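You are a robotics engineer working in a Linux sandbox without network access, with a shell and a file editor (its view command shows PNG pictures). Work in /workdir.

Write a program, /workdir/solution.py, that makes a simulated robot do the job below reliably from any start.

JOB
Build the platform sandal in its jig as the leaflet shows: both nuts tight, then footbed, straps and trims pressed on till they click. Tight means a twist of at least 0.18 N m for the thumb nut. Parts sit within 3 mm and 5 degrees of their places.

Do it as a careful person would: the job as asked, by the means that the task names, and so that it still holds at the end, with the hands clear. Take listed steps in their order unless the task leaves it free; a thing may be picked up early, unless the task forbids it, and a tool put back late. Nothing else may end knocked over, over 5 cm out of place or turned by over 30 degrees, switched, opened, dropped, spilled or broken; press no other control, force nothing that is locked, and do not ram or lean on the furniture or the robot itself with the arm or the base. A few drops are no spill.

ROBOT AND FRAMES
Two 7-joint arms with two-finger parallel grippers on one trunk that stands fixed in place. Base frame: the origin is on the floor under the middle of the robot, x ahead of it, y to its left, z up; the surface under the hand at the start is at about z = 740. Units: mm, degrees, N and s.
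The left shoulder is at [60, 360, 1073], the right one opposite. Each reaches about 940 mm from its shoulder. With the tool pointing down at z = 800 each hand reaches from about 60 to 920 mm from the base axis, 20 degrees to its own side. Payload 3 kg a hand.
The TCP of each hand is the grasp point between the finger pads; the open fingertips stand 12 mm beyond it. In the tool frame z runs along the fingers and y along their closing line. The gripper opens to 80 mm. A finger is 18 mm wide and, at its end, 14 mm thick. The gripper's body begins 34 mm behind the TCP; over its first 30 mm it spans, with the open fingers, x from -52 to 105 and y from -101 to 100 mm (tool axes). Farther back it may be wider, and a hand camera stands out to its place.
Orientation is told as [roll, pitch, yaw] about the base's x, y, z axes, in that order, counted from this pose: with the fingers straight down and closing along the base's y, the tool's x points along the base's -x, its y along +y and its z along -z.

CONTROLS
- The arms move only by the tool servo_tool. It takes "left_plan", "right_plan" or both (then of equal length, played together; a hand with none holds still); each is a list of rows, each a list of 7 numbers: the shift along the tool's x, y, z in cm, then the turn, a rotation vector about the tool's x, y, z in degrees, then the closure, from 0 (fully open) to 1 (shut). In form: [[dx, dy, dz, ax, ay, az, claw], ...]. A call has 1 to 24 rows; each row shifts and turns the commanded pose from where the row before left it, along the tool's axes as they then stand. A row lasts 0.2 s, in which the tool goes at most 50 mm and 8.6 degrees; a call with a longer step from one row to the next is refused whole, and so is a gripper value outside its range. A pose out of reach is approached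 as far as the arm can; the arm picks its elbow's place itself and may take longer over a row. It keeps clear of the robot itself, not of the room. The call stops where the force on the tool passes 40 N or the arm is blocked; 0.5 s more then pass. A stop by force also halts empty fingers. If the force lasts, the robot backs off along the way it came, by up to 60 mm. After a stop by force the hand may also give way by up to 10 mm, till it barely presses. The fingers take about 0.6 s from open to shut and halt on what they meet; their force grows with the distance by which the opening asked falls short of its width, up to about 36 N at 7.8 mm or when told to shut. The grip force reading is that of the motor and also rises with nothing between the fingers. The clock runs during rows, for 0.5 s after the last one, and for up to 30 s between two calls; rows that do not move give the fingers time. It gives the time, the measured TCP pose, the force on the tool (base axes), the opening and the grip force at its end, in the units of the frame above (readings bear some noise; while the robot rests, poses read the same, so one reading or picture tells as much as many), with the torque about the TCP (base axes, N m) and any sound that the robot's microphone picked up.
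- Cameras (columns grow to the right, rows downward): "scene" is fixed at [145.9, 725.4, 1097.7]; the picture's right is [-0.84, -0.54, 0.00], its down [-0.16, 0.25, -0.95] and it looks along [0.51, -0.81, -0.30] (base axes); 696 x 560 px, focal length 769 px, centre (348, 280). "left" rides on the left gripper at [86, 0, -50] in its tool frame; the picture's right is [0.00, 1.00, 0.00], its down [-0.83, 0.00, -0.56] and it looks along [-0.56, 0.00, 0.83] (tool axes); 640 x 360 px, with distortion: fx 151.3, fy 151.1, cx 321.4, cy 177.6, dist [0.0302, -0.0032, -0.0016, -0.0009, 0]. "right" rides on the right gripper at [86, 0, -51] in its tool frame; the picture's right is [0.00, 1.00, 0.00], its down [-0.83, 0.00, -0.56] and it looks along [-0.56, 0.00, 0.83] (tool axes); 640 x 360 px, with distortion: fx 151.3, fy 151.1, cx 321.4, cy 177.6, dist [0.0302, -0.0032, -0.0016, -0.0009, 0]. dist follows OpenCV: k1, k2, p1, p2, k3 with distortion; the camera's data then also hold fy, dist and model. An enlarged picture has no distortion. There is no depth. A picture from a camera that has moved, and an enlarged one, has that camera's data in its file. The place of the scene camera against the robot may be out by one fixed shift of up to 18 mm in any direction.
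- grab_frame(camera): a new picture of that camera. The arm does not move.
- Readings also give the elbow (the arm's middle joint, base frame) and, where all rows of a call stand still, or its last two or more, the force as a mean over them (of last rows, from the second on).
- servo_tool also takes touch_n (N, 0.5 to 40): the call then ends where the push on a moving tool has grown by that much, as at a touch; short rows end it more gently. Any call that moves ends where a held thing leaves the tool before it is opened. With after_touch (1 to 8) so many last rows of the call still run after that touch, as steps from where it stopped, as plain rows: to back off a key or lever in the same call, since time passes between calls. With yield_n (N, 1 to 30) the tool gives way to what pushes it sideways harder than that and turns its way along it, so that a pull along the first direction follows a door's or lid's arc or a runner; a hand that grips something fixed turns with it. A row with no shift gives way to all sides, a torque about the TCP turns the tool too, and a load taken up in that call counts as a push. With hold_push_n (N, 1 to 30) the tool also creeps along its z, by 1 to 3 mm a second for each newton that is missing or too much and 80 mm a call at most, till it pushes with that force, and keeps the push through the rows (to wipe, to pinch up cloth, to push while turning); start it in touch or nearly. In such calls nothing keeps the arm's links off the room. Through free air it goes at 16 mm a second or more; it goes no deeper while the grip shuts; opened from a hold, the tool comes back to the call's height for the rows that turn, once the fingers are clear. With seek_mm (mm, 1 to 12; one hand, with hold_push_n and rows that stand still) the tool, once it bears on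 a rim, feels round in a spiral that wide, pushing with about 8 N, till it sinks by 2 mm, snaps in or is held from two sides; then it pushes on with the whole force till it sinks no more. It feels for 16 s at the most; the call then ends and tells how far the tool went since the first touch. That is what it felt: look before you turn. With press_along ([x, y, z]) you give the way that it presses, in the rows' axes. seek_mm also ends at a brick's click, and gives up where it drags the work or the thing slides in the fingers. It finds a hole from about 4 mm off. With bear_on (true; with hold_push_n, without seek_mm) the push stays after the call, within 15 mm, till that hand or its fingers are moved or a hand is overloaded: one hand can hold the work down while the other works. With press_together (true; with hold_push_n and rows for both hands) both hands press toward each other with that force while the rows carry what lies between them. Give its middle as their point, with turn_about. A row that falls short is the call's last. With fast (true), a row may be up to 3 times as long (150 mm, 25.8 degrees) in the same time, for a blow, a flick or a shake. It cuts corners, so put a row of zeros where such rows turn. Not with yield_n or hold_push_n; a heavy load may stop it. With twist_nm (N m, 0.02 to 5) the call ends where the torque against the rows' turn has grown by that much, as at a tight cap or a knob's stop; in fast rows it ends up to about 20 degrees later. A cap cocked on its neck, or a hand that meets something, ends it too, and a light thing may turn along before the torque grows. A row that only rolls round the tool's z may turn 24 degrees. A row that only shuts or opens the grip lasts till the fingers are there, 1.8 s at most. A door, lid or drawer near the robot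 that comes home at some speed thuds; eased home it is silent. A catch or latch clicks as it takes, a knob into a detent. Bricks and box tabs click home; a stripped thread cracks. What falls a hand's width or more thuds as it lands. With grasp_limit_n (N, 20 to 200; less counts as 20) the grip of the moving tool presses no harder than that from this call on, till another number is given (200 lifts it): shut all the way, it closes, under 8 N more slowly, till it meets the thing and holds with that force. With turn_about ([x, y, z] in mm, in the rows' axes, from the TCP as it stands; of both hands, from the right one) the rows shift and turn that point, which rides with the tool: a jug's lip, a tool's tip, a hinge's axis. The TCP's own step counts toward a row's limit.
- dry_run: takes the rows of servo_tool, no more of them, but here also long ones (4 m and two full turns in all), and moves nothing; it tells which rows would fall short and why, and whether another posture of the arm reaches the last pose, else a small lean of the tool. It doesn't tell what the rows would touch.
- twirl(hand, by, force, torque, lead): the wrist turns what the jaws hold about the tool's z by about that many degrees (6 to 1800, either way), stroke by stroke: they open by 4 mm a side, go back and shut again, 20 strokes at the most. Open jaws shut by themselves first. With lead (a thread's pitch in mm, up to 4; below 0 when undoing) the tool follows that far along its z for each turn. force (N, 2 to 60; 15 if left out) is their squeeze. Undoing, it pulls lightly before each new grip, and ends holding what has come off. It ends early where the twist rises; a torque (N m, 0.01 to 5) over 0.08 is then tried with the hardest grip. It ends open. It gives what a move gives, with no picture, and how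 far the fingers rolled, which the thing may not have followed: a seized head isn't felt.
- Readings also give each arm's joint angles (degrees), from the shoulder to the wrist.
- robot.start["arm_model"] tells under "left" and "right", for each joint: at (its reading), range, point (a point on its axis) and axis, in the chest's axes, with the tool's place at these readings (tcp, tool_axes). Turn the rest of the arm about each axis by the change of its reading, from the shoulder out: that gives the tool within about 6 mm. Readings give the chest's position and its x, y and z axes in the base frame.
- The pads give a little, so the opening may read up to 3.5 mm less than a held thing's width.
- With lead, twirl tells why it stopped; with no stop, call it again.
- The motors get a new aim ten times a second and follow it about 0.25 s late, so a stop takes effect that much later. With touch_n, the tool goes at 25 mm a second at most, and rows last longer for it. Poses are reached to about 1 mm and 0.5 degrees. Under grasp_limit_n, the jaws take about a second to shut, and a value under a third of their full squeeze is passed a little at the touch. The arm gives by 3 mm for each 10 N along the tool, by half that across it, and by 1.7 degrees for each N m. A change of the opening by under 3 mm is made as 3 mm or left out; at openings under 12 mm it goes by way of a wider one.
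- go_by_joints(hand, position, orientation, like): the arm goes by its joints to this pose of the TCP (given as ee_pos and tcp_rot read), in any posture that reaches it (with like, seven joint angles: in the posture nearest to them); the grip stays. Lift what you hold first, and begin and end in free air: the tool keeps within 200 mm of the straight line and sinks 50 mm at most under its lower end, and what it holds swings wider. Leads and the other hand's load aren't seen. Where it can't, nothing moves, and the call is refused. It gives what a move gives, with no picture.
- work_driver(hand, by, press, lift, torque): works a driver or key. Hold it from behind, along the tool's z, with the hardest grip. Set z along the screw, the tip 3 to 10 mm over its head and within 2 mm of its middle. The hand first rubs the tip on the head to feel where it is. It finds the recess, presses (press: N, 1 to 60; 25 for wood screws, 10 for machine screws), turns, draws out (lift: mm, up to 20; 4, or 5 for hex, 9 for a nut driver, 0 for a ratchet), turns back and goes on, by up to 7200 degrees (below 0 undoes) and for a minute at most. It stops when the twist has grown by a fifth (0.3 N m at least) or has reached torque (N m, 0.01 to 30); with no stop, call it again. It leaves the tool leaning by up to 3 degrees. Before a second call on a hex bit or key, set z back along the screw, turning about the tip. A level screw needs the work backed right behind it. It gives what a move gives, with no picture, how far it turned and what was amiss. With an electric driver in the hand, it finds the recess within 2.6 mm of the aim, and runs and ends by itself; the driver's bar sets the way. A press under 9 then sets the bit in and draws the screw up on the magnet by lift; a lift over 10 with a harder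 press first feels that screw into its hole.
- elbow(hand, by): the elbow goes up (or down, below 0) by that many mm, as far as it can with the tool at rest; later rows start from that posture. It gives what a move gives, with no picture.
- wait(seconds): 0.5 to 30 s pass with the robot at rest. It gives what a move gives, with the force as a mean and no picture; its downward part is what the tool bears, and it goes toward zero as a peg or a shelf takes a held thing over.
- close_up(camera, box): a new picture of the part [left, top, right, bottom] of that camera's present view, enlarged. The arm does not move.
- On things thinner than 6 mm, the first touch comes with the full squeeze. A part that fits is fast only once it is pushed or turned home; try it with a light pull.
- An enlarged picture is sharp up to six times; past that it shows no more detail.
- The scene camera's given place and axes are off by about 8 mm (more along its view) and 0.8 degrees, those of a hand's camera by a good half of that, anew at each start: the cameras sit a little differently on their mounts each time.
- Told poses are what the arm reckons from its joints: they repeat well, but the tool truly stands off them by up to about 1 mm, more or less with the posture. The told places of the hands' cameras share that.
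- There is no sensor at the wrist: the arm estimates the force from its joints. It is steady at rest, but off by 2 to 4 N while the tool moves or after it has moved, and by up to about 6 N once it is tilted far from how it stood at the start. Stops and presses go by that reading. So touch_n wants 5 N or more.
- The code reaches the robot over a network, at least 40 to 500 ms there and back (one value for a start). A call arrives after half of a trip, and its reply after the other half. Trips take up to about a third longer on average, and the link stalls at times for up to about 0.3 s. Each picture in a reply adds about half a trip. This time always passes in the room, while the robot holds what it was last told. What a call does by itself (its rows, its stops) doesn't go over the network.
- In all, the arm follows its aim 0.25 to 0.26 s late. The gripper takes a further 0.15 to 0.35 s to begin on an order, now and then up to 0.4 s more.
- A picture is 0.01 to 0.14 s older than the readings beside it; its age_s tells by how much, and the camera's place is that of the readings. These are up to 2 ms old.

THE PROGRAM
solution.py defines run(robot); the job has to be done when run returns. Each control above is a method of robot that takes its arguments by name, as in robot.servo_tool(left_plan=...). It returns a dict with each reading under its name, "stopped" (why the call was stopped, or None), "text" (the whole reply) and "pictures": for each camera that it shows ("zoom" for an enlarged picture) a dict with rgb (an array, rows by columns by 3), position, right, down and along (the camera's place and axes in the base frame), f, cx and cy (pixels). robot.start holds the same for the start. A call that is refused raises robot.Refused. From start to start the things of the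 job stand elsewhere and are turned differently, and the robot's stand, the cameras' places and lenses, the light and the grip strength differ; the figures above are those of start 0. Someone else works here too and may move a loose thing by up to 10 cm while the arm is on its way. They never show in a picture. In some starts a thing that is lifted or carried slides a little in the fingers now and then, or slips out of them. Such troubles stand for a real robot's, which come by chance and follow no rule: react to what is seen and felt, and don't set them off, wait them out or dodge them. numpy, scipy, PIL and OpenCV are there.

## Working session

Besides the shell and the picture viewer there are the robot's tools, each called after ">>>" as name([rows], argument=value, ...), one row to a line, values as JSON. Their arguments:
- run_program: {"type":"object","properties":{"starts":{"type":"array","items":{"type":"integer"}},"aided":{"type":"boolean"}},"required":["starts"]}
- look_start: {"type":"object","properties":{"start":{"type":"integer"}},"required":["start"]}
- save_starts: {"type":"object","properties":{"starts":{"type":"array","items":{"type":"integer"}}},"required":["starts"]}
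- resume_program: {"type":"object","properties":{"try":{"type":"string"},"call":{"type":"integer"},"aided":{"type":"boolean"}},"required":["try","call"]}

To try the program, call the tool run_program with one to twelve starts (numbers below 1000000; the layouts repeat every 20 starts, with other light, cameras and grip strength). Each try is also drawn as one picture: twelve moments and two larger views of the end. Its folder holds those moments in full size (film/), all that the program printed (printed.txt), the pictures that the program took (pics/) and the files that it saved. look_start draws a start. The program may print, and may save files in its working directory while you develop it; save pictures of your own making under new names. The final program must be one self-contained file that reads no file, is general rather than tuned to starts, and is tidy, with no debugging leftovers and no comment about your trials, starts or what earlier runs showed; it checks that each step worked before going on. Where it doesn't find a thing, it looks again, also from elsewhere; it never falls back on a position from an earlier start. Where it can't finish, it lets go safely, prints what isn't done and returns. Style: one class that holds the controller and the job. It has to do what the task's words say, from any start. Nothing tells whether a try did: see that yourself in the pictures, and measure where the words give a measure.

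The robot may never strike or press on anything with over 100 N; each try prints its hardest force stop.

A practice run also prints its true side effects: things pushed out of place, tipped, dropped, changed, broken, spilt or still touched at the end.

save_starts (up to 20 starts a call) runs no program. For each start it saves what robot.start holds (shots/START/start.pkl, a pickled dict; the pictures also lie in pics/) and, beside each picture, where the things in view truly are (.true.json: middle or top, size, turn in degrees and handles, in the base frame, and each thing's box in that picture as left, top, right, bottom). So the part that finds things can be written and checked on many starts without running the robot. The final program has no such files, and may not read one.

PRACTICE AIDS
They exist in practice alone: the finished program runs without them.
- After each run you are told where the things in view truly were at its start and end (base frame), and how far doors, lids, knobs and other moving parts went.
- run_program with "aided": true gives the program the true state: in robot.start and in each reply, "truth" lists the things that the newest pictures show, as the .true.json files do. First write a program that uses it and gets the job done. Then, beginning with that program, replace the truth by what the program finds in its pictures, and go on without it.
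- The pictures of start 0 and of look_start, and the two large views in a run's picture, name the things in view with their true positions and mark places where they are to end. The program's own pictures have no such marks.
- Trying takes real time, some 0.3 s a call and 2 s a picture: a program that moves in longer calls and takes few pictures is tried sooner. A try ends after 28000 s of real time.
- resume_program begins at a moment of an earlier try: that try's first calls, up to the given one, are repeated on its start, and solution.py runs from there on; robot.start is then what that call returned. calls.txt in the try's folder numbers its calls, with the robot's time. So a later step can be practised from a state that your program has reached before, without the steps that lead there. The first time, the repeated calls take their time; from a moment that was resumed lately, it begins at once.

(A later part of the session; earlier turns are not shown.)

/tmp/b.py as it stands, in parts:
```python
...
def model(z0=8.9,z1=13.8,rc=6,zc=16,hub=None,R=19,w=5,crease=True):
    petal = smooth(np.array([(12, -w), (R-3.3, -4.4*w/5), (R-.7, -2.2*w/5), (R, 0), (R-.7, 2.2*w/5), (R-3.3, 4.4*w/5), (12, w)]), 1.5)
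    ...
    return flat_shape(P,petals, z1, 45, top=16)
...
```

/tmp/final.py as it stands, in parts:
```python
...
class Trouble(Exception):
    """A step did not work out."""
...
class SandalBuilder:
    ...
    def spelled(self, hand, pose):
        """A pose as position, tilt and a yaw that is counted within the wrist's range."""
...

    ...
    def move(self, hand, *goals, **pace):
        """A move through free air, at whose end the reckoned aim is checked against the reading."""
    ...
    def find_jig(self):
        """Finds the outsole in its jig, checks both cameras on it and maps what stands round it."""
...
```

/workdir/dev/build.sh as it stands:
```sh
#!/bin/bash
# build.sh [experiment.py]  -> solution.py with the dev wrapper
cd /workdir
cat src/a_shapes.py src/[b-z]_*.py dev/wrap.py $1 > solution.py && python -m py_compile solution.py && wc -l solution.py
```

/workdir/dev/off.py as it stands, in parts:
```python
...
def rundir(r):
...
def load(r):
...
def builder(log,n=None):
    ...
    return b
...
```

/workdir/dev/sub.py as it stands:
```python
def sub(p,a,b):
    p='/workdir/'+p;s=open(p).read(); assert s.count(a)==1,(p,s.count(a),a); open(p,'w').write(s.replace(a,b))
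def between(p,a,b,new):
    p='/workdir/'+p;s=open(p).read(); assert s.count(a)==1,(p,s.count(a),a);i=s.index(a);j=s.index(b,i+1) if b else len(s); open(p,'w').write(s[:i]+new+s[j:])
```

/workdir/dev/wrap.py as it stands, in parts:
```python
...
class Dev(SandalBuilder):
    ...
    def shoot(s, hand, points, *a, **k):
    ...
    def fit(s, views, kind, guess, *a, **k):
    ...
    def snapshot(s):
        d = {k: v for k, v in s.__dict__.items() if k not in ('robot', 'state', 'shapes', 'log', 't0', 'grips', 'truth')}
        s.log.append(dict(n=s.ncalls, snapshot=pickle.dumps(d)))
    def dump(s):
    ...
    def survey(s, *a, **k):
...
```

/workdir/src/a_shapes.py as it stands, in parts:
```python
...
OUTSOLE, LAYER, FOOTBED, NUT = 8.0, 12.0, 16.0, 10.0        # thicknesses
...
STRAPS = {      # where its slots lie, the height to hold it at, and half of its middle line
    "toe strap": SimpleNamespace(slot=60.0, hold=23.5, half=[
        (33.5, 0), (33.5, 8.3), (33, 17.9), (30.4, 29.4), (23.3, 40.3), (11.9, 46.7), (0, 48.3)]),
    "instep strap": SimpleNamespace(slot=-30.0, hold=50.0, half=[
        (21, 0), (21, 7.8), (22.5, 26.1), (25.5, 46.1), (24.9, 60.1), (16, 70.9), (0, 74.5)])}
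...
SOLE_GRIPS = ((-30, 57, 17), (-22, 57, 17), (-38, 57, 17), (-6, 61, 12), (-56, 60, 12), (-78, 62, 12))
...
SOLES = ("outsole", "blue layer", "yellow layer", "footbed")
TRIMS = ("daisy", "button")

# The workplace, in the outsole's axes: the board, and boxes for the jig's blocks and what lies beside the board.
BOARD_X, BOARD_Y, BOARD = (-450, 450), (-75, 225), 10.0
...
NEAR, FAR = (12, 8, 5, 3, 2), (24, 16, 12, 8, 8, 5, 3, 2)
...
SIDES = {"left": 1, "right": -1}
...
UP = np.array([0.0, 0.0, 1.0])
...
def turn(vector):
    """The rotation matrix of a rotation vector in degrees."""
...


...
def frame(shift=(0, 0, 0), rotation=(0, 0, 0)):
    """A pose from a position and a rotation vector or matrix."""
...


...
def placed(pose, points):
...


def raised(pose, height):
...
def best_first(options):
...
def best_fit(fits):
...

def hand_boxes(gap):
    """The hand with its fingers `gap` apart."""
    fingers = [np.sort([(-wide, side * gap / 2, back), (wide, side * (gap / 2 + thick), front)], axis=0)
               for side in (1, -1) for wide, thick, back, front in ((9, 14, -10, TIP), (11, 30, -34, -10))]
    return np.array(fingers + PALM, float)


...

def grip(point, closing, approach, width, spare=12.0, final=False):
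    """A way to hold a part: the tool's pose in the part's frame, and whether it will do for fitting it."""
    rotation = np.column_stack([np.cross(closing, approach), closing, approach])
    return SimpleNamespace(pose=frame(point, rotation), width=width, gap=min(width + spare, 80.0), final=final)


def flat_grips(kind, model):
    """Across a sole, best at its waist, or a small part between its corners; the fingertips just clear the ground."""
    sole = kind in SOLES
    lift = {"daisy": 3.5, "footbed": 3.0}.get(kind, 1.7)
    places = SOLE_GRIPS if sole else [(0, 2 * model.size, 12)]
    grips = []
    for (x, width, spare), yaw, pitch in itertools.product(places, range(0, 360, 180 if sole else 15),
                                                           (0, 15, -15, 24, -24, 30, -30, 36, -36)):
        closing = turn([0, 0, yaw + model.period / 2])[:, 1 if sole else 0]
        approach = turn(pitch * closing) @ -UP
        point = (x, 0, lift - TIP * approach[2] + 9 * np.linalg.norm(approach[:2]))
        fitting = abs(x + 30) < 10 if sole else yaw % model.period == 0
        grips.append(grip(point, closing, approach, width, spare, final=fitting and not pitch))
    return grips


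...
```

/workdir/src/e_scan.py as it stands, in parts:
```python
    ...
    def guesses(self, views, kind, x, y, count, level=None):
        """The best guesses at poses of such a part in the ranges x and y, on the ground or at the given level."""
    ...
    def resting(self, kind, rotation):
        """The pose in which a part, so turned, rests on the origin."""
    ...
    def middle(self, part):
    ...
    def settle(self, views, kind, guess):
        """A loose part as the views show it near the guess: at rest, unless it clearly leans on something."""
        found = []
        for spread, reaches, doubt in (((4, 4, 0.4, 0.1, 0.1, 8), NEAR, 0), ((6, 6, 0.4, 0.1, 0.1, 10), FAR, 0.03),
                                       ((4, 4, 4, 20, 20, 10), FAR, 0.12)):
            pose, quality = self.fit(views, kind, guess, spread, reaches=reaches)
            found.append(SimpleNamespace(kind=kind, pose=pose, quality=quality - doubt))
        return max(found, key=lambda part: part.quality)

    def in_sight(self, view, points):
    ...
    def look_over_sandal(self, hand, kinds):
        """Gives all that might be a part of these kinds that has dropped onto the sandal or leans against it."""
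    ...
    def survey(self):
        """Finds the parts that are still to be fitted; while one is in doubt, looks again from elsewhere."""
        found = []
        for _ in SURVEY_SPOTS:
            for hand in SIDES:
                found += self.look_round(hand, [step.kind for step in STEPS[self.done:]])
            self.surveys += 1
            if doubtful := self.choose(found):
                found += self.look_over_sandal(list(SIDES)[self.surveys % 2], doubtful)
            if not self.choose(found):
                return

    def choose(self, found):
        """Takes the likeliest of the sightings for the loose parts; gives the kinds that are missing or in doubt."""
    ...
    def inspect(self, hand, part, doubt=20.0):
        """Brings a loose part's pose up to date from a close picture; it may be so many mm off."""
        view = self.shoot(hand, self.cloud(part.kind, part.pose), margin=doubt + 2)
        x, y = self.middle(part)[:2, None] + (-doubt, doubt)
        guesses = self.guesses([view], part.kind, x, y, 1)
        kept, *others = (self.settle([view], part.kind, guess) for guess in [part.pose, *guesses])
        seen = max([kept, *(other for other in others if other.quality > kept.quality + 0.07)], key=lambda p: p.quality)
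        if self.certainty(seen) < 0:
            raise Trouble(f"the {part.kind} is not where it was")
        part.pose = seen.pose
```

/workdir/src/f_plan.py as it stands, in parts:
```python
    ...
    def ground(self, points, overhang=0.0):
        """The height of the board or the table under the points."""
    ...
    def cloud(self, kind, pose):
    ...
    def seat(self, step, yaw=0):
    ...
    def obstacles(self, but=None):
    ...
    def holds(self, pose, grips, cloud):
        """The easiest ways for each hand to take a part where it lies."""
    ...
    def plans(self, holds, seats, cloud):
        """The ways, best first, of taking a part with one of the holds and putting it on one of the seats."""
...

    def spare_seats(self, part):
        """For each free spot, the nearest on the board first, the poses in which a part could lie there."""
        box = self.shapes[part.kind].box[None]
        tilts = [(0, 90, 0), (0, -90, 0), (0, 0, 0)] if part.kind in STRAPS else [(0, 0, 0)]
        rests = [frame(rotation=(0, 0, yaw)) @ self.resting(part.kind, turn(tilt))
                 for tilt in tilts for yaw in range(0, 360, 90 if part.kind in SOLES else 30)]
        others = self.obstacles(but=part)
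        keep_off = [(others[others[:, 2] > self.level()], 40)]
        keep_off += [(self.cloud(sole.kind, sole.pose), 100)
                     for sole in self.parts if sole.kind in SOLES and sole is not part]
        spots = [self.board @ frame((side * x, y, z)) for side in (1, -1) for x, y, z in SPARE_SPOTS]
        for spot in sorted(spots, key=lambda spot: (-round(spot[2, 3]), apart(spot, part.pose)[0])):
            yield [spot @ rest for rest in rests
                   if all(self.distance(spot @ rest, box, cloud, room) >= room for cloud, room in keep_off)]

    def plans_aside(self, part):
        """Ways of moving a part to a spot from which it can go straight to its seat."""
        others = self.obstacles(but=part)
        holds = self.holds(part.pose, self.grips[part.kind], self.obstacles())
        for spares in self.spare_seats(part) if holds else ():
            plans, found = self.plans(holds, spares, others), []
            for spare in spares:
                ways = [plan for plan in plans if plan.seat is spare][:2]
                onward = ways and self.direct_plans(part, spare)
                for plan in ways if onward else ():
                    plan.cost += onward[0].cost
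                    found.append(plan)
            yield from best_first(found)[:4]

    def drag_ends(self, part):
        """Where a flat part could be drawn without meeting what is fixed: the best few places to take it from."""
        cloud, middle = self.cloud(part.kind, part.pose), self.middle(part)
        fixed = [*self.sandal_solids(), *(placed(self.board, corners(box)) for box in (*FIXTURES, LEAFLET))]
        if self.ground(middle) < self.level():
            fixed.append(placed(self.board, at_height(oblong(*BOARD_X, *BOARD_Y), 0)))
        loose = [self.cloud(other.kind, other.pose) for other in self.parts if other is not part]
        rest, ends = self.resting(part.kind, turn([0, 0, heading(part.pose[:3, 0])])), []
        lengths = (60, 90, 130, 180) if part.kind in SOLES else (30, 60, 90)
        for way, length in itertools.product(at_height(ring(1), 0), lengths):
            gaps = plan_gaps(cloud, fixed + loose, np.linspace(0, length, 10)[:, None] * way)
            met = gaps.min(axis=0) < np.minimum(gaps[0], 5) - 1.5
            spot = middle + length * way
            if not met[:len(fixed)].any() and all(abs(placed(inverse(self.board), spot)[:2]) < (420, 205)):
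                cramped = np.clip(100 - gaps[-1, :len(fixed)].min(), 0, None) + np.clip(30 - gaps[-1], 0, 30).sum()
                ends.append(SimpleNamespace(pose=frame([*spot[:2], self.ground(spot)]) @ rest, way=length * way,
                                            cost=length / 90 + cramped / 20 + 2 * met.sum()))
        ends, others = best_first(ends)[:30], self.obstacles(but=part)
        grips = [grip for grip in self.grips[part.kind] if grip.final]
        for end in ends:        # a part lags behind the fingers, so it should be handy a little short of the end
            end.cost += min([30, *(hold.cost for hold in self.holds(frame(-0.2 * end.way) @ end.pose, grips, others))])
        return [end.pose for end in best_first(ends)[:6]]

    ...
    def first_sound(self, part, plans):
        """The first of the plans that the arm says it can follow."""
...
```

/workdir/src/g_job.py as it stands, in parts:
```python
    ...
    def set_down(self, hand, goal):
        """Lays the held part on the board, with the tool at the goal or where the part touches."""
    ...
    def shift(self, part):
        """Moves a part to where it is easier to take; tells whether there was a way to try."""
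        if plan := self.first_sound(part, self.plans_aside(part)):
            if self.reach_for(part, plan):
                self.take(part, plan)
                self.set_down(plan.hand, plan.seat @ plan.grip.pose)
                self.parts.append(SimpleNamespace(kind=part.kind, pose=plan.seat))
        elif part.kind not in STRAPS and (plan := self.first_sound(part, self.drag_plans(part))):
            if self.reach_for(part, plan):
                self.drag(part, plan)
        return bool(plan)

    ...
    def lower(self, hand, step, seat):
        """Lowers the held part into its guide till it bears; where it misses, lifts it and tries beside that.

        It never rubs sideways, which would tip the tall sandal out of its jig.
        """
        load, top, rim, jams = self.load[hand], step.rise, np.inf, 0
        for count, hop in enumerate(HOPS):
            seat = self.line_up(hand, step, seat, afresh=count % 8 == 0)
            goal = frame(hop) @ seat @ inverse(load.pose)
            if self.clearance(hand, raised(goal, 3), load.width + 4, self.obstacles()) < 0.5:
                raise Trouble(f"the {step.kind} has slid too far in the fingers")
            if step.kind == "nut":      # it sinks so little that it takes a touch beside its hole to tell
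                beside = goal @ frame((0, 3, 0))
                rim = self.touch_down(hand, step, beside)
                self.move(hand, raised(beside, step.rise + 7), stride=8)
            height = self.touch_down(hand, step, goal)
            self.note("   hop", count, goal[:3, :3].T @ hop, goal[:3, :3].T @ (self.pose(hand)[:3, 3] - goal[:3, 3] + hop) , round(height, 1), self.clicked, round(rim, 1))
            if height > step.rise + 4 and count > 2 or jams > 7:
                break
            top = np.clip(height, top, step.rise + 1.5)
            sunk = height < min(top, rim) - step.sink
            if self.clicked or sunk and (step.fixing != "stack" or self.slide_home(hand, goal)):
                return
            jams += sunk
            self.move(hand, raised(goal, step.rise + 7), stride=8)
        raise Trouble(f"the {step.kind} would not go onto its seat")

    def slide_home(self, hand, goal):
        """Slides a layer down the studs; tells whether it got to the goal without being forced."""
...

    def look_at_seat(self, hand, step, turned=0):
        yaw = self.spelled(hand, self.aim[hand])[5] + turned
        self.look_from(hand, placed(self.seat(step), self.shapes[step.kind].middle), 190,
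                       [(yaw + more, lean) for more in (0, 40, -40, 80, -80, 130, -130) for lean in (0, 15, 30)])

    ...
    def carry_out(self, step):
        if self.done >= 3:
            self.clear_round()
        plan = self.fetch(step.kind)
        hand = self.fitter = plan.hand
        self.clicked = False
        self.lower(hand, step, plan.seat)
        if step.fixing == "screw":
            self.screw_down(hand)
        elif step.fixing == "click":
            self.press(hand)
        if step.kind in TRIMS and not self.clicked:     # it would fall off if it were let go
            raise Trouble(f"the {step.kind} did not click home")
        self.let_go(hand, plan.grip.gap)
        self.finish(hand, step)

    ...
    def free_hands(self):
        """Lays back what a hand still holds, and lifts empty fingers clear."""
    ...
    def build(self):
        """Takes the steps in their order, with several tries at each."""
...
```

```bash
cd /workdir/dev; cp -r ../src src_034; cat > /tmp/a.py <<'E'
from sub import *
A='src/a_shapes.py'
sub(A,'''TRIMS = ("daisy", "button")
''','''TRIMS = ("daisy", "button")
ROLLERS = ("nut", "button")     # once dropped, these can stand on their edge
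''')
sub(A,'''def hand_boxes(gap):''','''def tipped(part):
    return part.kind in ROLLERS and part.pose[2, 2] < 0.5


def hand_boxes(gap):''')
between(A,'def grip(point','def flat_grips','''def grip(point, closing, approach, width, spare=12.0, final=False, lean=None, settling=np.eye(4)):
    """A way to hold a part: the tool's pose in the part's frame, and whether it will do for fitting it.

    A grip for tipping has the rotation in which the part is set down, and the move by which it then settles.
    """
    rotation = np.column_stack([np.cross(closing, approach), closing, approach])
    return SimpleNamespace(pose=frame(point, rotation), width=width, gap=min(width + spare, 80.0), final=final,
                           lean=lean, settling=settling)


def tipping_grips(model):
    """Across the rim of a part that is on its edge or upside down, to bring it a quarter turn nearer to upright."""
    grips = []
    for yaw, way, (lie, height, pitch, lean) in itertools.product(
            range(15, 360, 30), (1, -1), ((90, 7.5, 90, 40), (90, 7.5, 78, 40), (180, 11.3, 156, 106))):
        hinge = turn([0, 0, yaw])[:, 0]
        leaning, fall = turn(-lean * hinge), turn((lean - lie + 90) * hinge)
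        foot = model.cloud[np.argmin(model.cloud @ leaning[2])]
        grips.append(grip(model.middle + height * turn(lie * hinge) @ UP, way * hinge, turn(pitch * hinge) @ -UP,
                          2 * model.size, lean=leaning, settling=frame(foot - fall @ foot, fall)))
    return grips


''')
sub(A,'''    places = SOLE_GRIPS if sole else [(0, 2 * model.size, 12)]
    grips = []
''','''    places = SOLE_GRIPS if sole else [(0, 2 * model.size, 12)]
    grips = tipping_grips(model) if kind in ROLLERS else []
''')
S='src/e_scan.py'
sub(S,'''            found.append(SimpleNamespace(kind=kind, pose=pose, quality=quality - doubt))
        return max(found, key=lambda part: part.quality)
''','''            found.append(SimpleNamespace(kind=kind, pose=pose, quality=quality - doubt, views=views, guess=guess))
        return max(found, key=lambda part: part.quality)

    def on_edge(self, part):
        """What a sighting comes to if the part is taken to stand on its edge."""
        rest = self.resting(part.kind, turn([0, 90, 0]) @ turn([0, 0, 15]))
        pose, quality = best_fit(self.fit(part.views, part.kind, frame(part.guess[:3, 3], (0, 0, yaw)) @ rest,
                                          (8, 8, 0.4, 0.1, 0.1, 15), reaches=FAR) for yaw in range(0, 360, 30))
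        return SimpleNamespace(kind=part.kind, pose=pose, quality=quality - 0.12)
''')
sub(S,'''                found += self.look_over_sandal(list(SIDES)[self.surveys % 2], doubtful)
            if not self.choose(found):
                return
''','''                found += self.look_over_sandal(list(SIDES)[self.surveys % 2], doubtful)
            standing = [self.on_edge(part) for part in found if part.kind in doubtful and part.kind in ROLLERS]
            if not self.choose(found + standing):
                return
''')
sub(S,'''        kept, *others = (''','''        if tipped(part) and part.kind == "button":      # from afar it is hard to tell on which side its dome is
            guesses.append(frame(2 * self.middle(part) * (1, 1, 0), (0, 0, 180)) @ part.pose)
        kept, *others = (''')
P='src/f_plan.py'
sub(P,'''    def spare_seats(self, part):
        """For each free spot, the nearest on the board first, the poses in which a part could lie there."""
        box = self.shapes[part.kind].box[None]
        tilts = [(0, 90, 0), (0, -90, 0), (0, 0, 0)] if part.kind in STRAPS else [(0, 0, 0)]
        rests = [frame(rotation=(0, 0, yaw)) @ self.resting(part.kind, turn(tilt))
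''','''    def spare_seats(self, part, tilts):
        """For each free spot, the nearest on the board first, the poses in which a part, so tilted, could lie there."""
        box = self.shapes[part.kind].box[None]
        rests = [frame(rotation=(0, 0, yaw)) @ self.resting(part.kind, tilt)
''')
sub(P,'''        for spares in self.spare_seats(part) if holds else ():
''','''        tilts = [turn([0, pitch, 0]) for pitch in ((90, -90, 0) if part.kind in STRAPS else (0,))]
        for spares in self.spare_seats(part, tilts) if holds else ():
''')
sub(P,'''    def drag_ends(self, part):''','''    def plans_away(self, part, hold, tilt):
        """Ways of setting a part that is held so down on a free spot, with this tilt."""
        for spares in self.spare_seats(part, [tilt]):
            yield from self.plans([hold], spares, self.obstacles(but=part))[:1]

    def tipping_plans(self, part):
        """Ways of setting a tipped part down so that it settles a quarter turn nearer to upright."""
        grips = [grip for grip in self.grips[part.kind] if grip.lean is not None]
        for hold in best_first(self.holds(part.pose, grips, self.obstacles())):
            yield from itertools.islice(self.plans_away(part, hold, hold.grip.lean), 3)

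    def drag_ends(self, part):''')
J='src/g_job.py'
sub(J,'''        if plan := self.first_sound(part, self.plans_aside(part)):
''','''        if plan := self.first_sound(part, self.tipping_plans(part) if tipped(part) else self.plans_aside(part)):
''')
sub(J,'pose=plan.seat))\n        elif','pose=plan.seat @ plan.grip.settling))\n        elif')
sub(J,'''    def look_at_seat(''','''    def turn_over(self, plan):
        """Takes the nut off its stud again and turns it over on the board."""
        hand = plan.hand
        self.move(hand, raised(self.aim[hand], 40), stride=8)
        if aside := next(self.plans_away(SimpleNamespace(kind="nut", pose=plan.seat), plan, np.eye(3)), None):
            self.set_down(hand, aside.seat @ plan.grip.pose)
            self.parts.append(SimpleNamespace(kind="nut", pose=aside.seat @ frame((0, 0, NUT), (180, 0, 0))))
            for _ in range(5):
                if tipped(self.parts[-1]):
                    self.shift(self.parts[-1])

    def look_at_seat(''')
sub(J,'''        self.lower(hand, step, plan.seat)
        if step.fixing == "screw":
''','''        height = self.lower(hand, step, plan.seat)
        if step.fixing == "screw" and height < 4:       # only the right way up does the thread catch it
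            self.turn_over(plan)
            raise Trouble("the nut was upside down")
        if step.fixing == "screw":
''')
sub(J,'''self.slide_home(hand, goal)):
                return
''','''self.slide_home(hand, goal)):
                return height
''')
sub(J,'''        """Lowers the held part into its guide till it bears; where it misses, lifts it and tries beside that.

        It never rubs sideways, which would tip the tall sandal out of its jig.
''','''        """Lowers the held part into its guide till it bears; gives how far above its seat that is.

        Where it misses, it is lifted and tried beside that: rubbing sideways would tip the tall sandal out of its jig.
''')
W='dev/wrap.py'
sub(W,'''        s.log.append(dict(n=s.ncalls, snapshot=''','''        d['parts'] = [SimpleNamespace(kind=p.kind, pose=p.pose, quality=getattr(p, 'quality', 0)) for p in d['parts']]
        s.log.append(dict(n=s.ncalls, snapshot=''')
E
python - < /tmp/a.py
cat > tip.py <<'E'


class Tip(Dev):
    def tell(s, what):
        s.shoot('right' if s.aim['right'][2, 3] < s.aim['left'][2, 3] else 'left', s.cloud(s.parts[-1].kind, s.parts[-1].pose), margin=60)
        p = s.parts[-1]
        near = [(t['name'][-6:], t['centre'], t['yaw'], t['tilt']) for t in s.truth if np.linalg.norm(t['centre'] - s.middle(p)) < 30]
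        print(what, p.kind, s.middle(p), 'axis', p.pose[:3, 2], near)
    def shift(s, part):
        was = tipped(part); r = super().shift(part)
        if was: s.tell(f'tipping {r}')
        return r
    def screw_down(s, hand):
        print('nut engaged', [(t['centre'], t['tilt']) for t in s.truth if 'nut' in t['name']]); raise SystemExit


def run(robot):
    b = Tip(robot)
    try:
        b.find_jig(); b.survey()
        for kind, times in (('nut', 1), ('nut', 2), ('button', 1)):
            part = [p for p in b.parts if p.kind == kind][0]
            b.parts = [p for p in b.parts if p is not part] + [part]
            part.pose = part.pose @ frame((0, 0, 10), (180, 0, 0))
            for _ in range(6):
                z = b.parts[-1].pose[2, 2]
                if z < (-0.5 if times == 1 else 0.5):
                    try:
                        if not b.shift(b.parts[-1]): break
                    except Trouble as e: print('setup trouble', e); b.free_hands(); break
        print('--- set up at', b.state['clock'])
        b.survey(); print([(p.kind, b.middle(p), p.pose[:3, 2], round(p.quality, 2)) for p in b.parts if p.kind in ROLLERS])
        b.parts.sort(key=lambda p: p.kind == 'button')
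        for _ in range(3):
            if tipped(b.parts[-1]): b.shift(b.parts[-1])
        b.done = 5
        b.sits = lambda *a: True
        b.clear_round = lambda: None
        b.build()
    except SystemExit: pass
    finally:
        b.dump()
E
bash build.sh dev/tip.py; cat > /tmp/a.py <<'E'
from off import *
log=pickle.load(open(rundir('034_start128')+'/log.pkl','rb'));b=builder(log,379);b.state=[e['reply'] for e in log if 'reply' in e and 'left_ee_pos' in e['reply']][0]
for kind in ROLLERS:
  for R in (turn([0,0,30])@turn([0,90,0])@turn([0,0,15]),turn([180,0,0])):
    for xy in ((801,-163),(650,120),(560,-300)):
        part=SimpleNamespace(kind=kind,pose=frame((*xy,b.ground(np.array([*xy,0.]))))@b.resting(kind,R));t=time.time()
        P=list(itertools.islice(b.tipping_plans(part),12));print(kind,xy,len(P),f'{time.time()-t:.1f}s',end=' ')
        for p in P[:1]:
            end=p.seat@p.grip.settling
            print(p.hand,round(p.cost,1),b.spelled(p.hand,part.pose@p.grip.pose).round(),b.spelled(p.hand,p.seat@p.grip.pose).round(),'end',placed(end,b.shapes[kind].middle),end[:3,2],end='')
        print()
E
python - < /tmp/a.py
```

```text
1776 solution.py
nut (801, -163) 3 0.6s right 4.4 [ 801. -163.  769.    0.   -0.  210.] [ 508. -135.  756.  -48.  -13.  105.] end [ 508.  -134.1  744.1] [-0. -0.  1.]
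nut (650, 120) 0 0.1s 
nut (560, -300) 0 0.5s 
nut (801, -163) 9 1.9s right 4.9 [ 801. -163.  765.    6.  -23.   15.] [ 507. -130.  756.  -48.  -13.  105.] end [ 508.6 -136.6  751.7] [ 0.3 -1.   0. ]
nut (650, 120) 0 0.1s 
nut (560, -300) 12 3.4s right 5.0 [ 560. -300.  755.   23.   -6.   75.] [ 507. -240.  756.  -48.  -13.  105.] end [ 508.4 -246.6  751.7] [ 0.3 -1.  -0. ]
button (801, -163) 3 0.6s right 5.3 [ 801. -163.  768.    0.   -0.  210.] [ 508. -135.  755.  -48.  -13.  105.] end [ 508.  -134.3  744.4] [-0. -0.  1.]
button (650, 120) 0 0.0s 
button (560, -300) 0 0.5s 
button (801, -163) 9 2.0s right 8.1 [ 801. -163.  766.    6.  -23.   15.] [ 507. -130.  754.  -48.  -13.  105.] end [ 508.7 -137.   750.1] [ 0.3 -1.   0. ]
button (650, 120) 0 0.1s 
button (560, -300) 12 3.3s right 8.2 [ 560. -300.  756.   23.   -6.   75.] [ 512. -240.  754.  -48.   13.   75.] end [ 510.2 -247.   750.1] [-0.3 -1.  -0. ]
```

```bash
cd /workdir/dev; cat > /tmp/a.py <<'E'
from sub import *
sub('src/a_shapes.py','(90, 7.5, 78, 40)','(90, 7.5, 64, 40)')
sub('dev/tip.py','''; raise SystemExit
''','''
        s.load[hand] = None
        if s.done == 6: raise SystemExit
    def finish(s, hand, step):
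        if step.kind != 'nut': super().finish(hand, step)
''')
between('dev/tip.py',"        b.parts.sort(","    except SystemExit","        b.build()\n")
E
python - < /tmp/a.py; bash build.sh dev/tip.py
```

```text
1774 solution.py
```

>>> run_program(starts=[140,143,148,151,157,159], aided=true)

```text
start 140: the program ran to its end; ended at 681 s after 360 calls; force stops 0; side effects: sandal nut1 is still touched; picture: runs/035_start140/film.png
truly, at the start (base frame, mm): platform layer middle [655.0, 210.0, 756.0], turned 0.0 degrees; platform layer middle [655.0, -260.0, 756.0], turned 0.0 degrees; platform layer middle [655.0, -370.0, 756.0], turned 0.0 degrees; platform layer middle [655.0, 100.0, 756.0], turned 0.0 degrees; platform layer middle [655.0, 320.0, 756.0], turned 0.0 degrees; thumb nut middle [690.0, 10.0, 755.0], turned 90.0 degrees; thumb nut middle [690.0, -170.0, 755.0], turned 90.0 degrees; sandal footbed middle [655.0, -480.0, 758.0], turned 0.0 degrees; toe strap middle [796.0, -20.0, 763.0], turned -24.0 degrees; instep strap middle [773.0, -100.0, 763.0], turned -179.0 degrees; daisy trim middle [690.0, -52.0, 758.0], turned 90.0 degrees; strap button middle [646.0, -154.0, 757.0], turned 84.0 degrees; sandal outsole middle [580.0, -80.0, 789.0], turned -90.0 degrees; sandal project board middle [655.0, -80.0, 748.0], turned -90.0 degrees; napkin middle [640.0, 511.0, 756.0], its own corners [[776.0, 510.0, 741.0], [677.0, 470.0, 742.0], [550.0, 572.0, 741.0], [656.0, 633.0, 741.0]], 31% lying open
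truly, at the end (base frame, mm): platform layer middle [580.0, -80.0, 788.0], turned -90.0 degrees; platform layer middle [579.0, -80.0, 776.0], turned -90.0 degrees; platform layer middle [580.0, -80.0, 764.0], turned -90.0 degrees; platform layer middle [579.0, -80.0, 800.0], turned -90.0 degrees; platform layer middle [581.0, -80.0, 812.0], turned -90.0 degrees; thumb nut middle [580.0, 2.0, 830.0], turned 171.0 degrees; thumb nut middle [580.0, -102.0, 830.0], turned -30.0 degrees; sandal footbed middle [655.0, -480.0, 758.0], turned 0.0 degrees; toe strap middle [796.0, -20.0, 763.0], turned -83.0 degrees; instep strap middle [773.0, -100.0, 763.0], turned -177.0 degrees; daisy trim middle [690.0, -52.0, 758.0], turned 90.0 degrees; strap button middle [654.0, -295.0, 757.0], turned 23.0 degrees; sandal outsole middle [580.0, -80.0, 789.0], turned -90.0 degrees; sandal project board middle [655.0, -80.0, 748.0], turned -90.0 degrees; sandal leaflet middle [925.0, -80.0, 873.0], turned -90.0 degrees; blue t-shirt middle [680.0, -695.0, 776.0], its own corners (two of the hem, then the upper outer ends) [[675.0, -616.0, 745.0], [683.0, -688.0, 745.0], [581.0, -744.0, 745.0], [756.0, -640.0, 745.0]], the middle of its top edge [657.0, -779.0, 749.0], 20% lying open
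tipping True nut [ 689.3 -169.7  754.5] axis [ 0. -0.  1.] [('mb nut', [690.0, -170.0, 755.0], 90.0, 0)]
tipping True nut [689.9  10.2 754.6] axis [ 0. -0.  1.] [('mb nut', [690.0, 10.0, 755.0], 90.0, 0)]
tipping False button [ 645.5 -153.7  752.4] axis [ 0.   0.1 -1. ] [('button', [646.0, -154.0, 757.0], 84.0, 0)]
--- set up at 219.9
[('button', array([ 645.6, -153.8,  754.8]), array([-0.,  0.,  1.]), 0.79), ('nut', array([689.7,   9.4, 754.5]), array([-0.,  0.,  1.]), 0.72), ('nut', array([ 689.5, -170. ,  754.6]), array([ 0., -0.,  1.]), 0.72)]
nut engaged [([690.0, 10.0, 755.0], 0), ([580.0, -102.0, 830.0], 0)]
nut engaged [([580.0, 2.0, 830.0], 0), ([580.0, -102.0, 830.0], 0)]
calls 360 clock 680.4 real 674 cpu 98

start 143: the program ran to its end; ended at 830 s after 472 calls; force stops 0; side effects: sandal nut2 is still touched; picture: runs/035_start143/film.png
truly, at the start (base frame, mm): platform layer middle [655.0, 260.0, 756.0], turned 0.0 degrees; platform layer middle [655.0, -210.0, 756.0], turned 0.0 degrees; platform layer middle [655.0, -320.0, 756.0], turned 0.0 degrees; platform layer middle [655.0, 150.0, 756.0], turned 0.0 degrees; platform layer middle [655.0, 370.0, 756.0], turned 0.0 degrees; thumb nut middle [655.0, 56.0, 755.0], turned 175.0 degrees; thumb nut middle [690.0, -120.0, 755.0], turned 90.0 degrees; sandal footbed middle [655.0, -430.0, 758.0], turned 0.0 degrees; toe strap middle [756.0, 13.0, 763.0], turned 162.0 degrees; instep strap middle [763.0, -88.0, 791.0], turned 0.0 degrees; daisy trim middle [690.0, -2.0, 758.0], turned 90.0 degrees; strap button middle [648.0, -113.0, 757.0], turned -85.0 degrees; sandal outsole middle [580.0, -30.0, 789.0], turned -90.0 degrees; sandal project board middle [655.0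, -30.0, 748.0], turned -90.0 degrees; sandal leaflet middle [925.0, -65.0, 873.0], turned -88.0 degrees; napkin middle [640.0, 561.0, 756.0], its own corners [[776.0, 560.0, 741.0], [677.0, 520.0, 742.0], [550.0, 622.0, 741.0], [656.0, 683.0, 741.0]], 31% lying open
truly, at the end (base frame, mm): platform layer middle [581.0, -28.0, 788.0], turned -90.0 degrees; platform layer middle [581.0, -28.0, 776.0], turned -90.0 degrees; platform layer middle [581.0, -28.0, 764.0], turned -90.0 degrees; platform layer middle [581.0, -29.0, 800.0], turned -90.0 degrees; platform layer middle [580.0, -29.0, 812.0], turned -90.0 degrees; thumb nut middle [580.0, -51.0, 830.0], turned 37.0 degrees; thumb nut middle [581.0, 53.0, 830.0], turned -9.0 degrees; sandal footbed middle [655.0, -430.0, 758.0], turned 0.0 degrees; toe strap middle [756.0, 13.0, 763.0], turned 169.0 degrees; instep strap middle [763.0, -88.0, 791.0], turned 0.0 degrees; daisy trim middle [656.0, 184.0, 758.0], turned -180.0 degrees; strap button middle [418.0, -120.0, 747.0], turned 137.0 degrees; sandal outsole middle [580.0, -29.0, 789.0], turned -90.0 degrees; sandal project board middle [655.0, -30.0, 748.0], turned -90.0 degrees; napkin middle [640.0, 561.0, 756.0], its own corners [[776.0, 560.0, 741.0], [677.0, 520.0, 742.0], [550.0, 622.0, 741.0], [656.0, 683.0, 741.0]], 31% lying open; sandal leaflet middle [925.0, -65.0, 873.0], turned -88.0 degrees
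tipping False nut [ 690.4 -119.4  754.1] axis [ 0.  0. -1.] [('mb nut', [690.0, -120.0, 755.0], 90.0, 0)]
tipping False nut [655.5  55.7 754.1] axis [-0. -0. -1.] [('mb nut', [655.0, 56.0, 755.0], 175.0, 0)]
tipping True button [ 410.9 -136.7  750.1] axis [-0.3 -1.   0. ] [('button', [418.0, -120.0, 747.0], 137.0, 180)]
--- set up at 215.4
[('button', array([ 415.4, -116.8,  744.4]), array([ 0., -0.,  1.]), 0.83), ('nut', array([654.7,  56.5, 754.1]), array([0., 0., 1.]), 0.72), ('nut', array([ 689.9, -119.7,  754.1]), array([ 0., -0.,  1.]), 0.65)]
Step 6: the nut is not where it was.
nut engaged [([581.0, -51.0, 830.0], 0), ([688.0, -55.0, 755.0], 0)]
nut engaged [([580.0, -51.0, 830.0], 0), ([581.0, 53.0, 830.0], 0)]
calls 472 clock 830.0 real 839 cpu 134

start 148: the program ran to its end; ended at 767 s after 465 calls; force stops 0; side effects: sandal nut2 is still touched; picture: runs/035_start148/film.png
truly, at the start (base frame, mm): platform layer middle [755.0, 260.0, 756.0], turned 0.0 degrees; platform layer middle [755.0, -210.0, 756.0], turned 0.0 degrees; platform layer middle [755.0, -320.0, 756.0], turned 0.0 degrees; platform layer middle [755.0, 150.0, 756.0], turned 0.0 degrees; platform layer middle [755.0, 370.0, 756.0], turned 0.0 degrees; thumb nut middle [790.0, 60.0, 755.0], turned 90.0 degrees; thumb nut middle [753.0, -118.0, 755.0], turned -77.0 degrees; sandal footbed middle [811.0, -421.0, 758.0], turned -3.0 degrees; toe strap middle [863.0, 28.0, 778.0], turned 0.0 degrees; instep strap middle [852.0, -107.0, 763.0], turned -77.0 degrees; daisy trim middle [775.0, -8.0, 758.0], turned 35.0 degrees; strap button middle [796.0, -77.0, 757.0], turned 100.0 degrees; sandal outsole middle [680.0, -30.0, 789.0], turned -90.0 degrees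; napkin middle [740.0, 561.0, 756.0], its own corners [[876.0, 560.0, 741.0], [777.0, 520.0, 742.0], [650.0, 622.0, 741.0], [756.0, 683.0, 741.0]], 31% lying open; sandal project board middle [755.0, -30.0, 748.0], turned -90.0 degrees
truly, at the end (base frame, mm): platform layer middle [681.0, -28.0, 788.0], turned -90.0 degrees; platform layer middle [681.0, -29.0, 776.0], turned -90.0 degrees; platform layer middle [681.0, -29.0, 764.0], turned -90.0 degrees; platform layer middle [681.0, -29.0, 800.0], turned -90.0 degrees; platform layer middle [681.0, -29.0, 812.0], turned -90.0 degrees; thumb nut middle [681.0, -51.0, 830.0], turned 148.0 degrees; thumb nut middle [681.0, 53.0, 830.0], turned -127.0 degrees; sandal footbed middle [811.0, -421.0, 758.0], turned -3.0 degrees; toe strap middle [509.0, 80.0, 768.0], turned 120.0 degrees; instep strap middle [512.0, -141.0, 753.0], turned 26.0 degrees; daisy trim middle [666.0, -244.0, 758.0], turned -90.0 degrees; strap button middle [754.0, -244.0, 757.0], turned 12.0 degrees; sandal outsole middle [681.0, -29.0, 789.0], turned -90.0 degrees; sandal project board middle [755.0, -30.0, 748.0], turned -90.0 degrees; sandal leaflet middle [1027.0, -48.0, 873.0], turned -89.0 degrees; napkin middle [740.0, 561.0, 756.0], its own corners [[876.0, 560.0, 741.0], [777.0, 520.0, 742.0], [650.0, 622.0, 741.0], [756.0, 683.0, 741.0]], 31% lying open
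tipping False nut [ 753.  -117.6  754.2] axis [ 0. -0. -1.] [('mb nut', [753.0, -118.0, 755.0], -77.0, 0)]
tipping False nut [790.1  60.3 754.2] axis [ 0. -0. -1.] [('mb nut', [790.0, 60.0, 755.0], 90.0, 0)]
tipping False button [796.4 -76.8 753.9] axis [ 0.  0. -1.] [('button', [796.0, -77.0, 757.0], 100.0, 0)]
--- set up at 176.1
[('button', array([796.4, -77.1, 754.4]), array([-0., -0.,  1.]), 0.94), ('nut', array([790.1,  60.2, 754.2]), array([0., 0., 1.]), 0.8), ('nut', array([ 753.3, -117.1,  754.2]), array([ 0., -0.,  1.]), 0.75)]
Step 2: the right arm did not get through (stopped in row 15 (right hand): the held thing left the tool; the commanded pose is now the measured one).
nut engaged [([680.0, -51.0, 830.0], 0), ([510.0, -251.0, 745.0], 0)]
nut engaged [([681.0, -51.0, 830.0], 0), ([681.0, 53.0, 830.0], 0)]
calls 465 clock 766.8 real 815 cpu 142

start 151: the program ran to its end; ended at 1230 s after 791 calls; force stops 0; side effects: sandal nut2 is still touched; picture: runs/035_start151/film.png
truly, at the start (base frame, mm): platform layer middle [705.0, 110.0, 756.0], turned 0.0 degrees; platform layer middle [705.0, -360.0, 756.0], turned 0.0 degrees; platform layer middle [705.0, -470.0, 756.0], turned 0.0 degrees; platform layer middle [705.0, 0.0, 756.0], turned 0.0 degrees; platform layer middle [702.0, 245.0, 756.0], turned -172.0 degrees; thumb nut middle [735.0, -75.0, 755.0], turned -163.0 degrees; thumb nut middle [705.0, -276.0, 755.0], turned 19.0 degrees; sandal footbed middle [705.0, -580.0, 758.0], turned 0.0 degrees; toe strap middle [813.0, -122.0, 778.0], turned 0.0 degrees; instep strap middle [827.0, -203.0, 763.0], turned 112.0 degrees; daisy trim middle [740.0, -152.0, 758.0], turned 90.0 degrees; strap button middle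 [740.0, -208.0, 757.0], turned 90.0 degrees; sandal outsole middle [630.0, -180.0, 789.0], turned -90.0 degrees; sandal project board middle [705.0, -180.0, 748.0], turned -90.0 degrees; napkin middle [690.0, 411.0, 756.0], its own corners [[826.0, 410.0, 741.0], [727.0, 370.0, 742.0], [600.0, 472.0, 741.0], [706.0, 533.0, 741.0]], 31% lying open
truly, at the end (base frame, mm): platform layer middle [630.0, -180.0, 764.0], turned -91.0 degrees; platform layer middle [631.0, -179.0, 800.0], turned -90.0 degrees; platform layer middle [631.0, -179.0, 788.0], turned -90.0 degrees; platform layer middle [631.0, -180.0, 776.0], turned -91.0 degrees; platform layer middle [630.0, -179.0, 812.0], turned -90.0 degrees; thumb nut middle [630.0, -201.0, 830.0], turned 38.0 degrees; thumb nut middle [631.0, -97.0, 830.0], turned 60.0 degrees; sandal footbed middle [705.0, -580.0, 758.0], turned 0.0 degrees; toe strap middle [813.0, -122.0, 778.0], turned 0.0 degrees; instep strap middle [827.0, -203.0, 763.0], turned 128.0 degrees; daisy trim middle [740.0, -152.0, 758.0], turned 90.0 degrees; strap button middle [481.0, -294.0, 747.0], turned -170.0 degrees; sandal outsole middle [630.0, -179.0, 789.0], turned -90.0 degrees; sandal project board middle [705.0, -180.0, 748.0], turned -90.0 degrees; sandal leaflet middle [975.0, -180.0, 873.0], turned -90.0 degrees; napkin middle [690.0, 411.0, 756.0], its own corners [[826.0, 410.0, 741.0], [727.0, 370.0, 742.0], [600.0, 472.0, 741.0], [706.0, 533.0, 741.0]], 31% lying open
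tipping True nut [ 705.2 -276.2  753.9] axis [0. 0. 1.] [('mb nut', [705.0, -276.0, 755.0], 19.0, 0)]
tipping False nut [735.6 -75.  754. ] axis [ 0. -0. -1.] [('mb nut', [735.0, -75.0, 755.0], -163.0, 0)]
tipping True button [ 463.8 -291.2  749.9] axis [-1.   0.3  0. ] [('button', [481.0, -294.0, 747.0], -170.0, 180)]
--- set up at 209.0
[('button', array([ 479.4, -291.4,  744.2]), array([ 0., -0.,  1.]), 0.87), ('nut', array([735.7, -74.9, 753.9]), array([0., 0., 1.]), 0.72), ('nut', array([ 705.8, -276.2,  753.9]), array([ 0., -0.,  1.]), 0.72)]
Step 1: the blue layer has slipped out of the fingers.
Step 2: the yellow layer has slipped out of the fingers.
nut engaged [([630.0, -201.0, 830.0], 0), ([706.0, 33.0, 755.0], 0)]
Step 7: the nut has slipped out of the fingers.
tipping True nut [617.9  37.4 761.5] axis [-0.7 -0.7  0. ] [('mb nut', [621.0, 34.0, 762.0], -45.0, 90)]
tipping True nut [609.4  36.4 753.9] axis [ 0. -0.  1.] [('mb nut', [609.0, 36.0, 755.0], 98.0, 0)]
Step 7: the nut was upside down.
nut engaged [([630.0, -201.0, 830.0], 0), ([631.0, -97.0, 830.0], 0)]
calls 791 clock 1230.4 real 1202 cpu 173

start 157: the program ran to its end; ended at 1417 s after 882 calls; force stops 0; side effects: none; picture: runs/035_start157/film.png
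truly, at the start (base frame, mm): platform layer middle [755.0, 210.0, 756.0], turned 0.0 degrees; platform layer middle [755.0, -260.0, 756.0], turned 0.0 degrees; platform layer middle [755.0, -370.0, 756.0], turned 0.0 degrees; platform layer middle [755.0, 100.0, 756.0], turned 0.0 degrees; platform layer middle [696.0, 341.0, 756.0], turned 177.0 degrees; thumb nut middle [754.0, 27.0, 755.0], turned 51.0 degrees; thumb nut middle [771.0, -187.0, 755.0], turned -175.0 degrees; sandal footbed middle [755.0, -480.0, 758.0], turned 0.0 degrees; toe strap middle [847.0, -38.0, 763.0], turned 134.0 degrees; instep strap middle [834.0, -135.0, 763.0], turned 150.0 degrees; daisy trim middle [774.0, -42.0, 758.0], turned -100.0 degrees; strap button middle [777.0, -137.0, 757.0], turned -179.0 degrees; sandal outsole middle [680.0, -80.0, 789.0], turned -90.0 degrees; sandal project board middle [755.0, -80.0, 748.0], turned -90.0 degrees
truly, at the end (base frame, mm): platform layer middle [681.0, -80.0, 788.0], turned -90.0 degrees; platform layer middle [681.0, -80.0, 800.0], turned -90.0 degrees; platform layer middle [681.0, -80.0, 764.0], turned -90.0 degrees; platform layer middle [681.0, -80.0, 776.0], turned -90.0 degrees; platform layer middle [681.0, -81.0, 812.0], turned -90.0 degrees; thumb nut middle [681.0, -102.0, 830.0], turned -8.0 degrees; thumb nut middle [926.0, 114.0, 753.0], turned -1.0 degrees; sandal footbed middle [755.0, -480.0, 758.0], turned 0.0 degrees; toe strap middle [852.0, -40.0, 763.0], turned -179.0 degrees; instep strap middle [834.0, -135.0, 763.0], turned 159.0 degrees; daisy trim middle [774.0, -42.0, 758.0], turned -100.0 degrees; strap button middle [665.0, 136.0, 757.0], turned 120.0 degrees; napkin middle [740.0, 511.0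, 756.0], its own corners [[876.0, 510.0, 741.0], [777.0, 470.0, 742.0], [650.0, 572.0, 741.0], [756.0, 633.0, 741.0]], 31% lying open; blue t-shirt middle [780.0, -695.0, 776.0], its own corners (two of the hem, then the upper outer ends) [[775.0, -616.0, 745.0], [783.0, -688.0, 745.0], [681.0, -744.0, 745.0], [856.0, -640.0, 745.0]], the middle of its top edge [757.0, -779.0, 749.0], 20% lying open; laundry tub middle [770.0, -692.0, 785.0], turned 0.0 degrees
tipping True nut [ 511.5 -186.2  752.1] axis [-0.3 -1.   0. ] [('mb nut', [511.0, -188.0, 752.0], -15.0, 90)]
setup trouble the nut has slipped out of the fingers
tipping False button [ 776.7 -136.8  754.3] axis [ 0.  0. -1.] [('button', [777.0, -137.0, 757.0], -179.0, 0)]
--- set up at 312.4
[('button', array([ 776.5, -136.5,  754.8]), array([-0., -0.,  1.]), 0.9), ('nut', array([581.8,  -8.5, 744.5]), array([ 0., -0.,  1.]), 0.83), ('nut', array([ 511.8, -188.1,  752.1]), array([-0.3, -1. , -0. ]), 0.59)]
Step 2: the yellow layer is not where it was.
Step 4: the nut has slipped out of the fingers.
tipping False blue layer [697.8 342.9 755.6] axis [-0.  0.  1.] [(' layer', [696.0, 341.0, 756.0], 177.0, 0)]
tipping False blue layer [697.8 342.9 755.6] axis [-0.  0.  1.] [(' layer', [696.0, 341.0, 756.0], 177.0, 0)]
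nut engaged [([681.0, -102.0, 830.0], 0), ([926.0, 114.0, 753.0], 90)]
tipping False toe strap [846.2 -36.8 762. ] axis [ 0.1  1.  -0. ] [(' strap', [847.0, -38.0, 763.0], 153.0, 90)]
Step 7: no hand can take the nut where it lies.
Step 7: the toe strap has slipped out of the fingers.
tipping False footbed [ 756.3 -479.3  757.5] axis [-0. -0.  1.] [('ootbed', [755.0, -480.0, 758.0], 0.0, 0)]
Step 7: no hand can take the nut where it lies.
tipping False instep strap [ 835.5 -134.3  762. ] axis [ 0.8 -0.6 -0. ] [(' strap', [834.0, -135.0, 763.0], 159.0, 90)]
Step 7: no hand can take the nut where it lies.
tipping False toe strap [852.7 -38.2 762. ] axis [-0.1  1.   0. ] [(' strap', [852.0, -40.0, 763.0], -179.0, 90)]
Step 7: no hand can take the nut where it lies.
Not fitted: nut, footbed, toe strap, instep strap, daisy, button.
calls 882 clock 1417.2 real 1352 cpu 274

start 159: the program ran to its end; ended at 688 s after 468 calls; force stops 0; side effects: sandal nut1 is still touched; picture: runs/035_start159/film.png
truly, at the start (base frame, mm): platform layer middle [655.0, 160.0, 756.0], turned 0.0 degrees; platform layer middle [655.0, -310.0, 756.0], turned 0.0 degrees; platform layer middle [655.0, -420.0, 756.0], turned 0.0 degrees; platform layer middle [655.0, 50.0, 756.0], turned 0.0 degrees; platform layer middle [655.0, 270.0, 756.0], turned 0.0 degrees; thumb nut middle [690.0, -40.0, 755.0], turned 90.0 degrees; thumb nut middle [690.0, -220.0, 755.0], turned 90.0 degrees; sandal footbed middle [622.0, -557.0, 758.0], turned 1.0 degrees; toe strap middle [770.0, -28.0, 763.0], turned 96.0 degrees; instep strap middle [755.0, -90.0, 763.0], turned -59.0 degrees; daisy trim middle [690.0, -102.0, 758.0], turned 90.0 degrees; strap button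 middle [651.0, -172.0, 757.0], turned 12.0 degrees; sandal outsole middle [580.0, -130.0, 789.0], turned -90.0 degrees; sandal project board middle [655.0, -130.0, 748.0], turned -90.0 degrees; napkin middle [640.0, 461.0, 756.0], its own corners [[776.0, 460.0, 741.0], [677.0, 420.0, 742.0], [550.0, 522.0, 741.0], [656.0, 583.0, 741.0]], 31% lying open
truly, at the end (base frame, mm): platform layer middle [580.0, -130.0, 788.0], turned -90.0 degrees; platform layer middle [580.0, -130.0, 776.0], turned -90.0 degrees; platform layer middle [581.0, -130.0, 764.0], turned -90.0 degrees; platform layer middle [581.0, -131.0, 800.0], turned -90.0 degrees; platform layer middle [581.0, -131.0, 812.0], turned -90.0 degrees; thumb nut middle [580.0, -48.0, 830.0], turned 7.0 degrees; thumb nut middle [580.0, -152.0, 830.0], turned -30.0 degrees; sandal footbed middle [622.0, -557.0, 758.0], turned 1.0 degrees; toe strap middle [770.0, -28.0, 763.0], turned 131.0 degrees; instep strap middle [755.0, -90.0, 763.0], turned -93.0 degrees; daisy trim middle [690.0, -102.0, 758.0], turned 90.0 degrees; strap button middle [401.0, -240.0, 747.0], turned -134.0 degrees; sandal outsole middle [580.0, -130.0, 789.0], turned -90.0 degrees; sandal project board middle [655.0, -130.0, 748.0], turned -90.0 degrees; napkin middle [640.0, 461.0, 756.0], its own corners [[776.0, 460.0, 741.0], [677.0, 420.0, 742.0], [550.0, 522.0, 741.0], [656.0, 583.0, 741.0]], 31% lying open; sandal leaflet middle [929.0, -118.0, 873.0], turned -92.0 degrees
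tipping True nut [ 689.3 -219.6  754.7] axis [ 0. -0.  1.] [('mb nut', [690.0, -220.0, 755.0], 90.0, 0)]
tipping True nut [689.4 -39.3 754.8] axis [ 0. -0.  1.] [('mb nut', [690.0, -40.0, 755.0], 90.0, 0)]
tipping True button [ 410.2 -236.8  750.7] axis [-0.3 -1.   0. ] [('button', [416.0, -236.0, 751.0], -14.0, 90)]
--- set up at 205.4
[('nut', array([ 688.8, -219.4,  756.8]), array([-0. , -0.1,  1. ]), 0.84), ('nut', array([689.6, -40.3, 754.7]), array([0., 0., 1.]), 0.75), ('button', array([ 414.5, -237.7,  750.7]), array([ 0.2,  1. , -0. ]), 0.68)]
tipping True button [ 403.6 -241.5  744.9] axis [ 0. -0.  1.] [('button', [401.0, -240.0, 747.0], -134.0, 0)]
nut engaged [([690.0, -40.0, 755.0], 0), ([580.0, -152.0, 830.0], 0)]
nut engaged [([580.0, -48.0, 830.0], 0), ([580.0, -152.0, 830.0], 0)]
calls 468 clock 688.2 real 709 cpu 101
```

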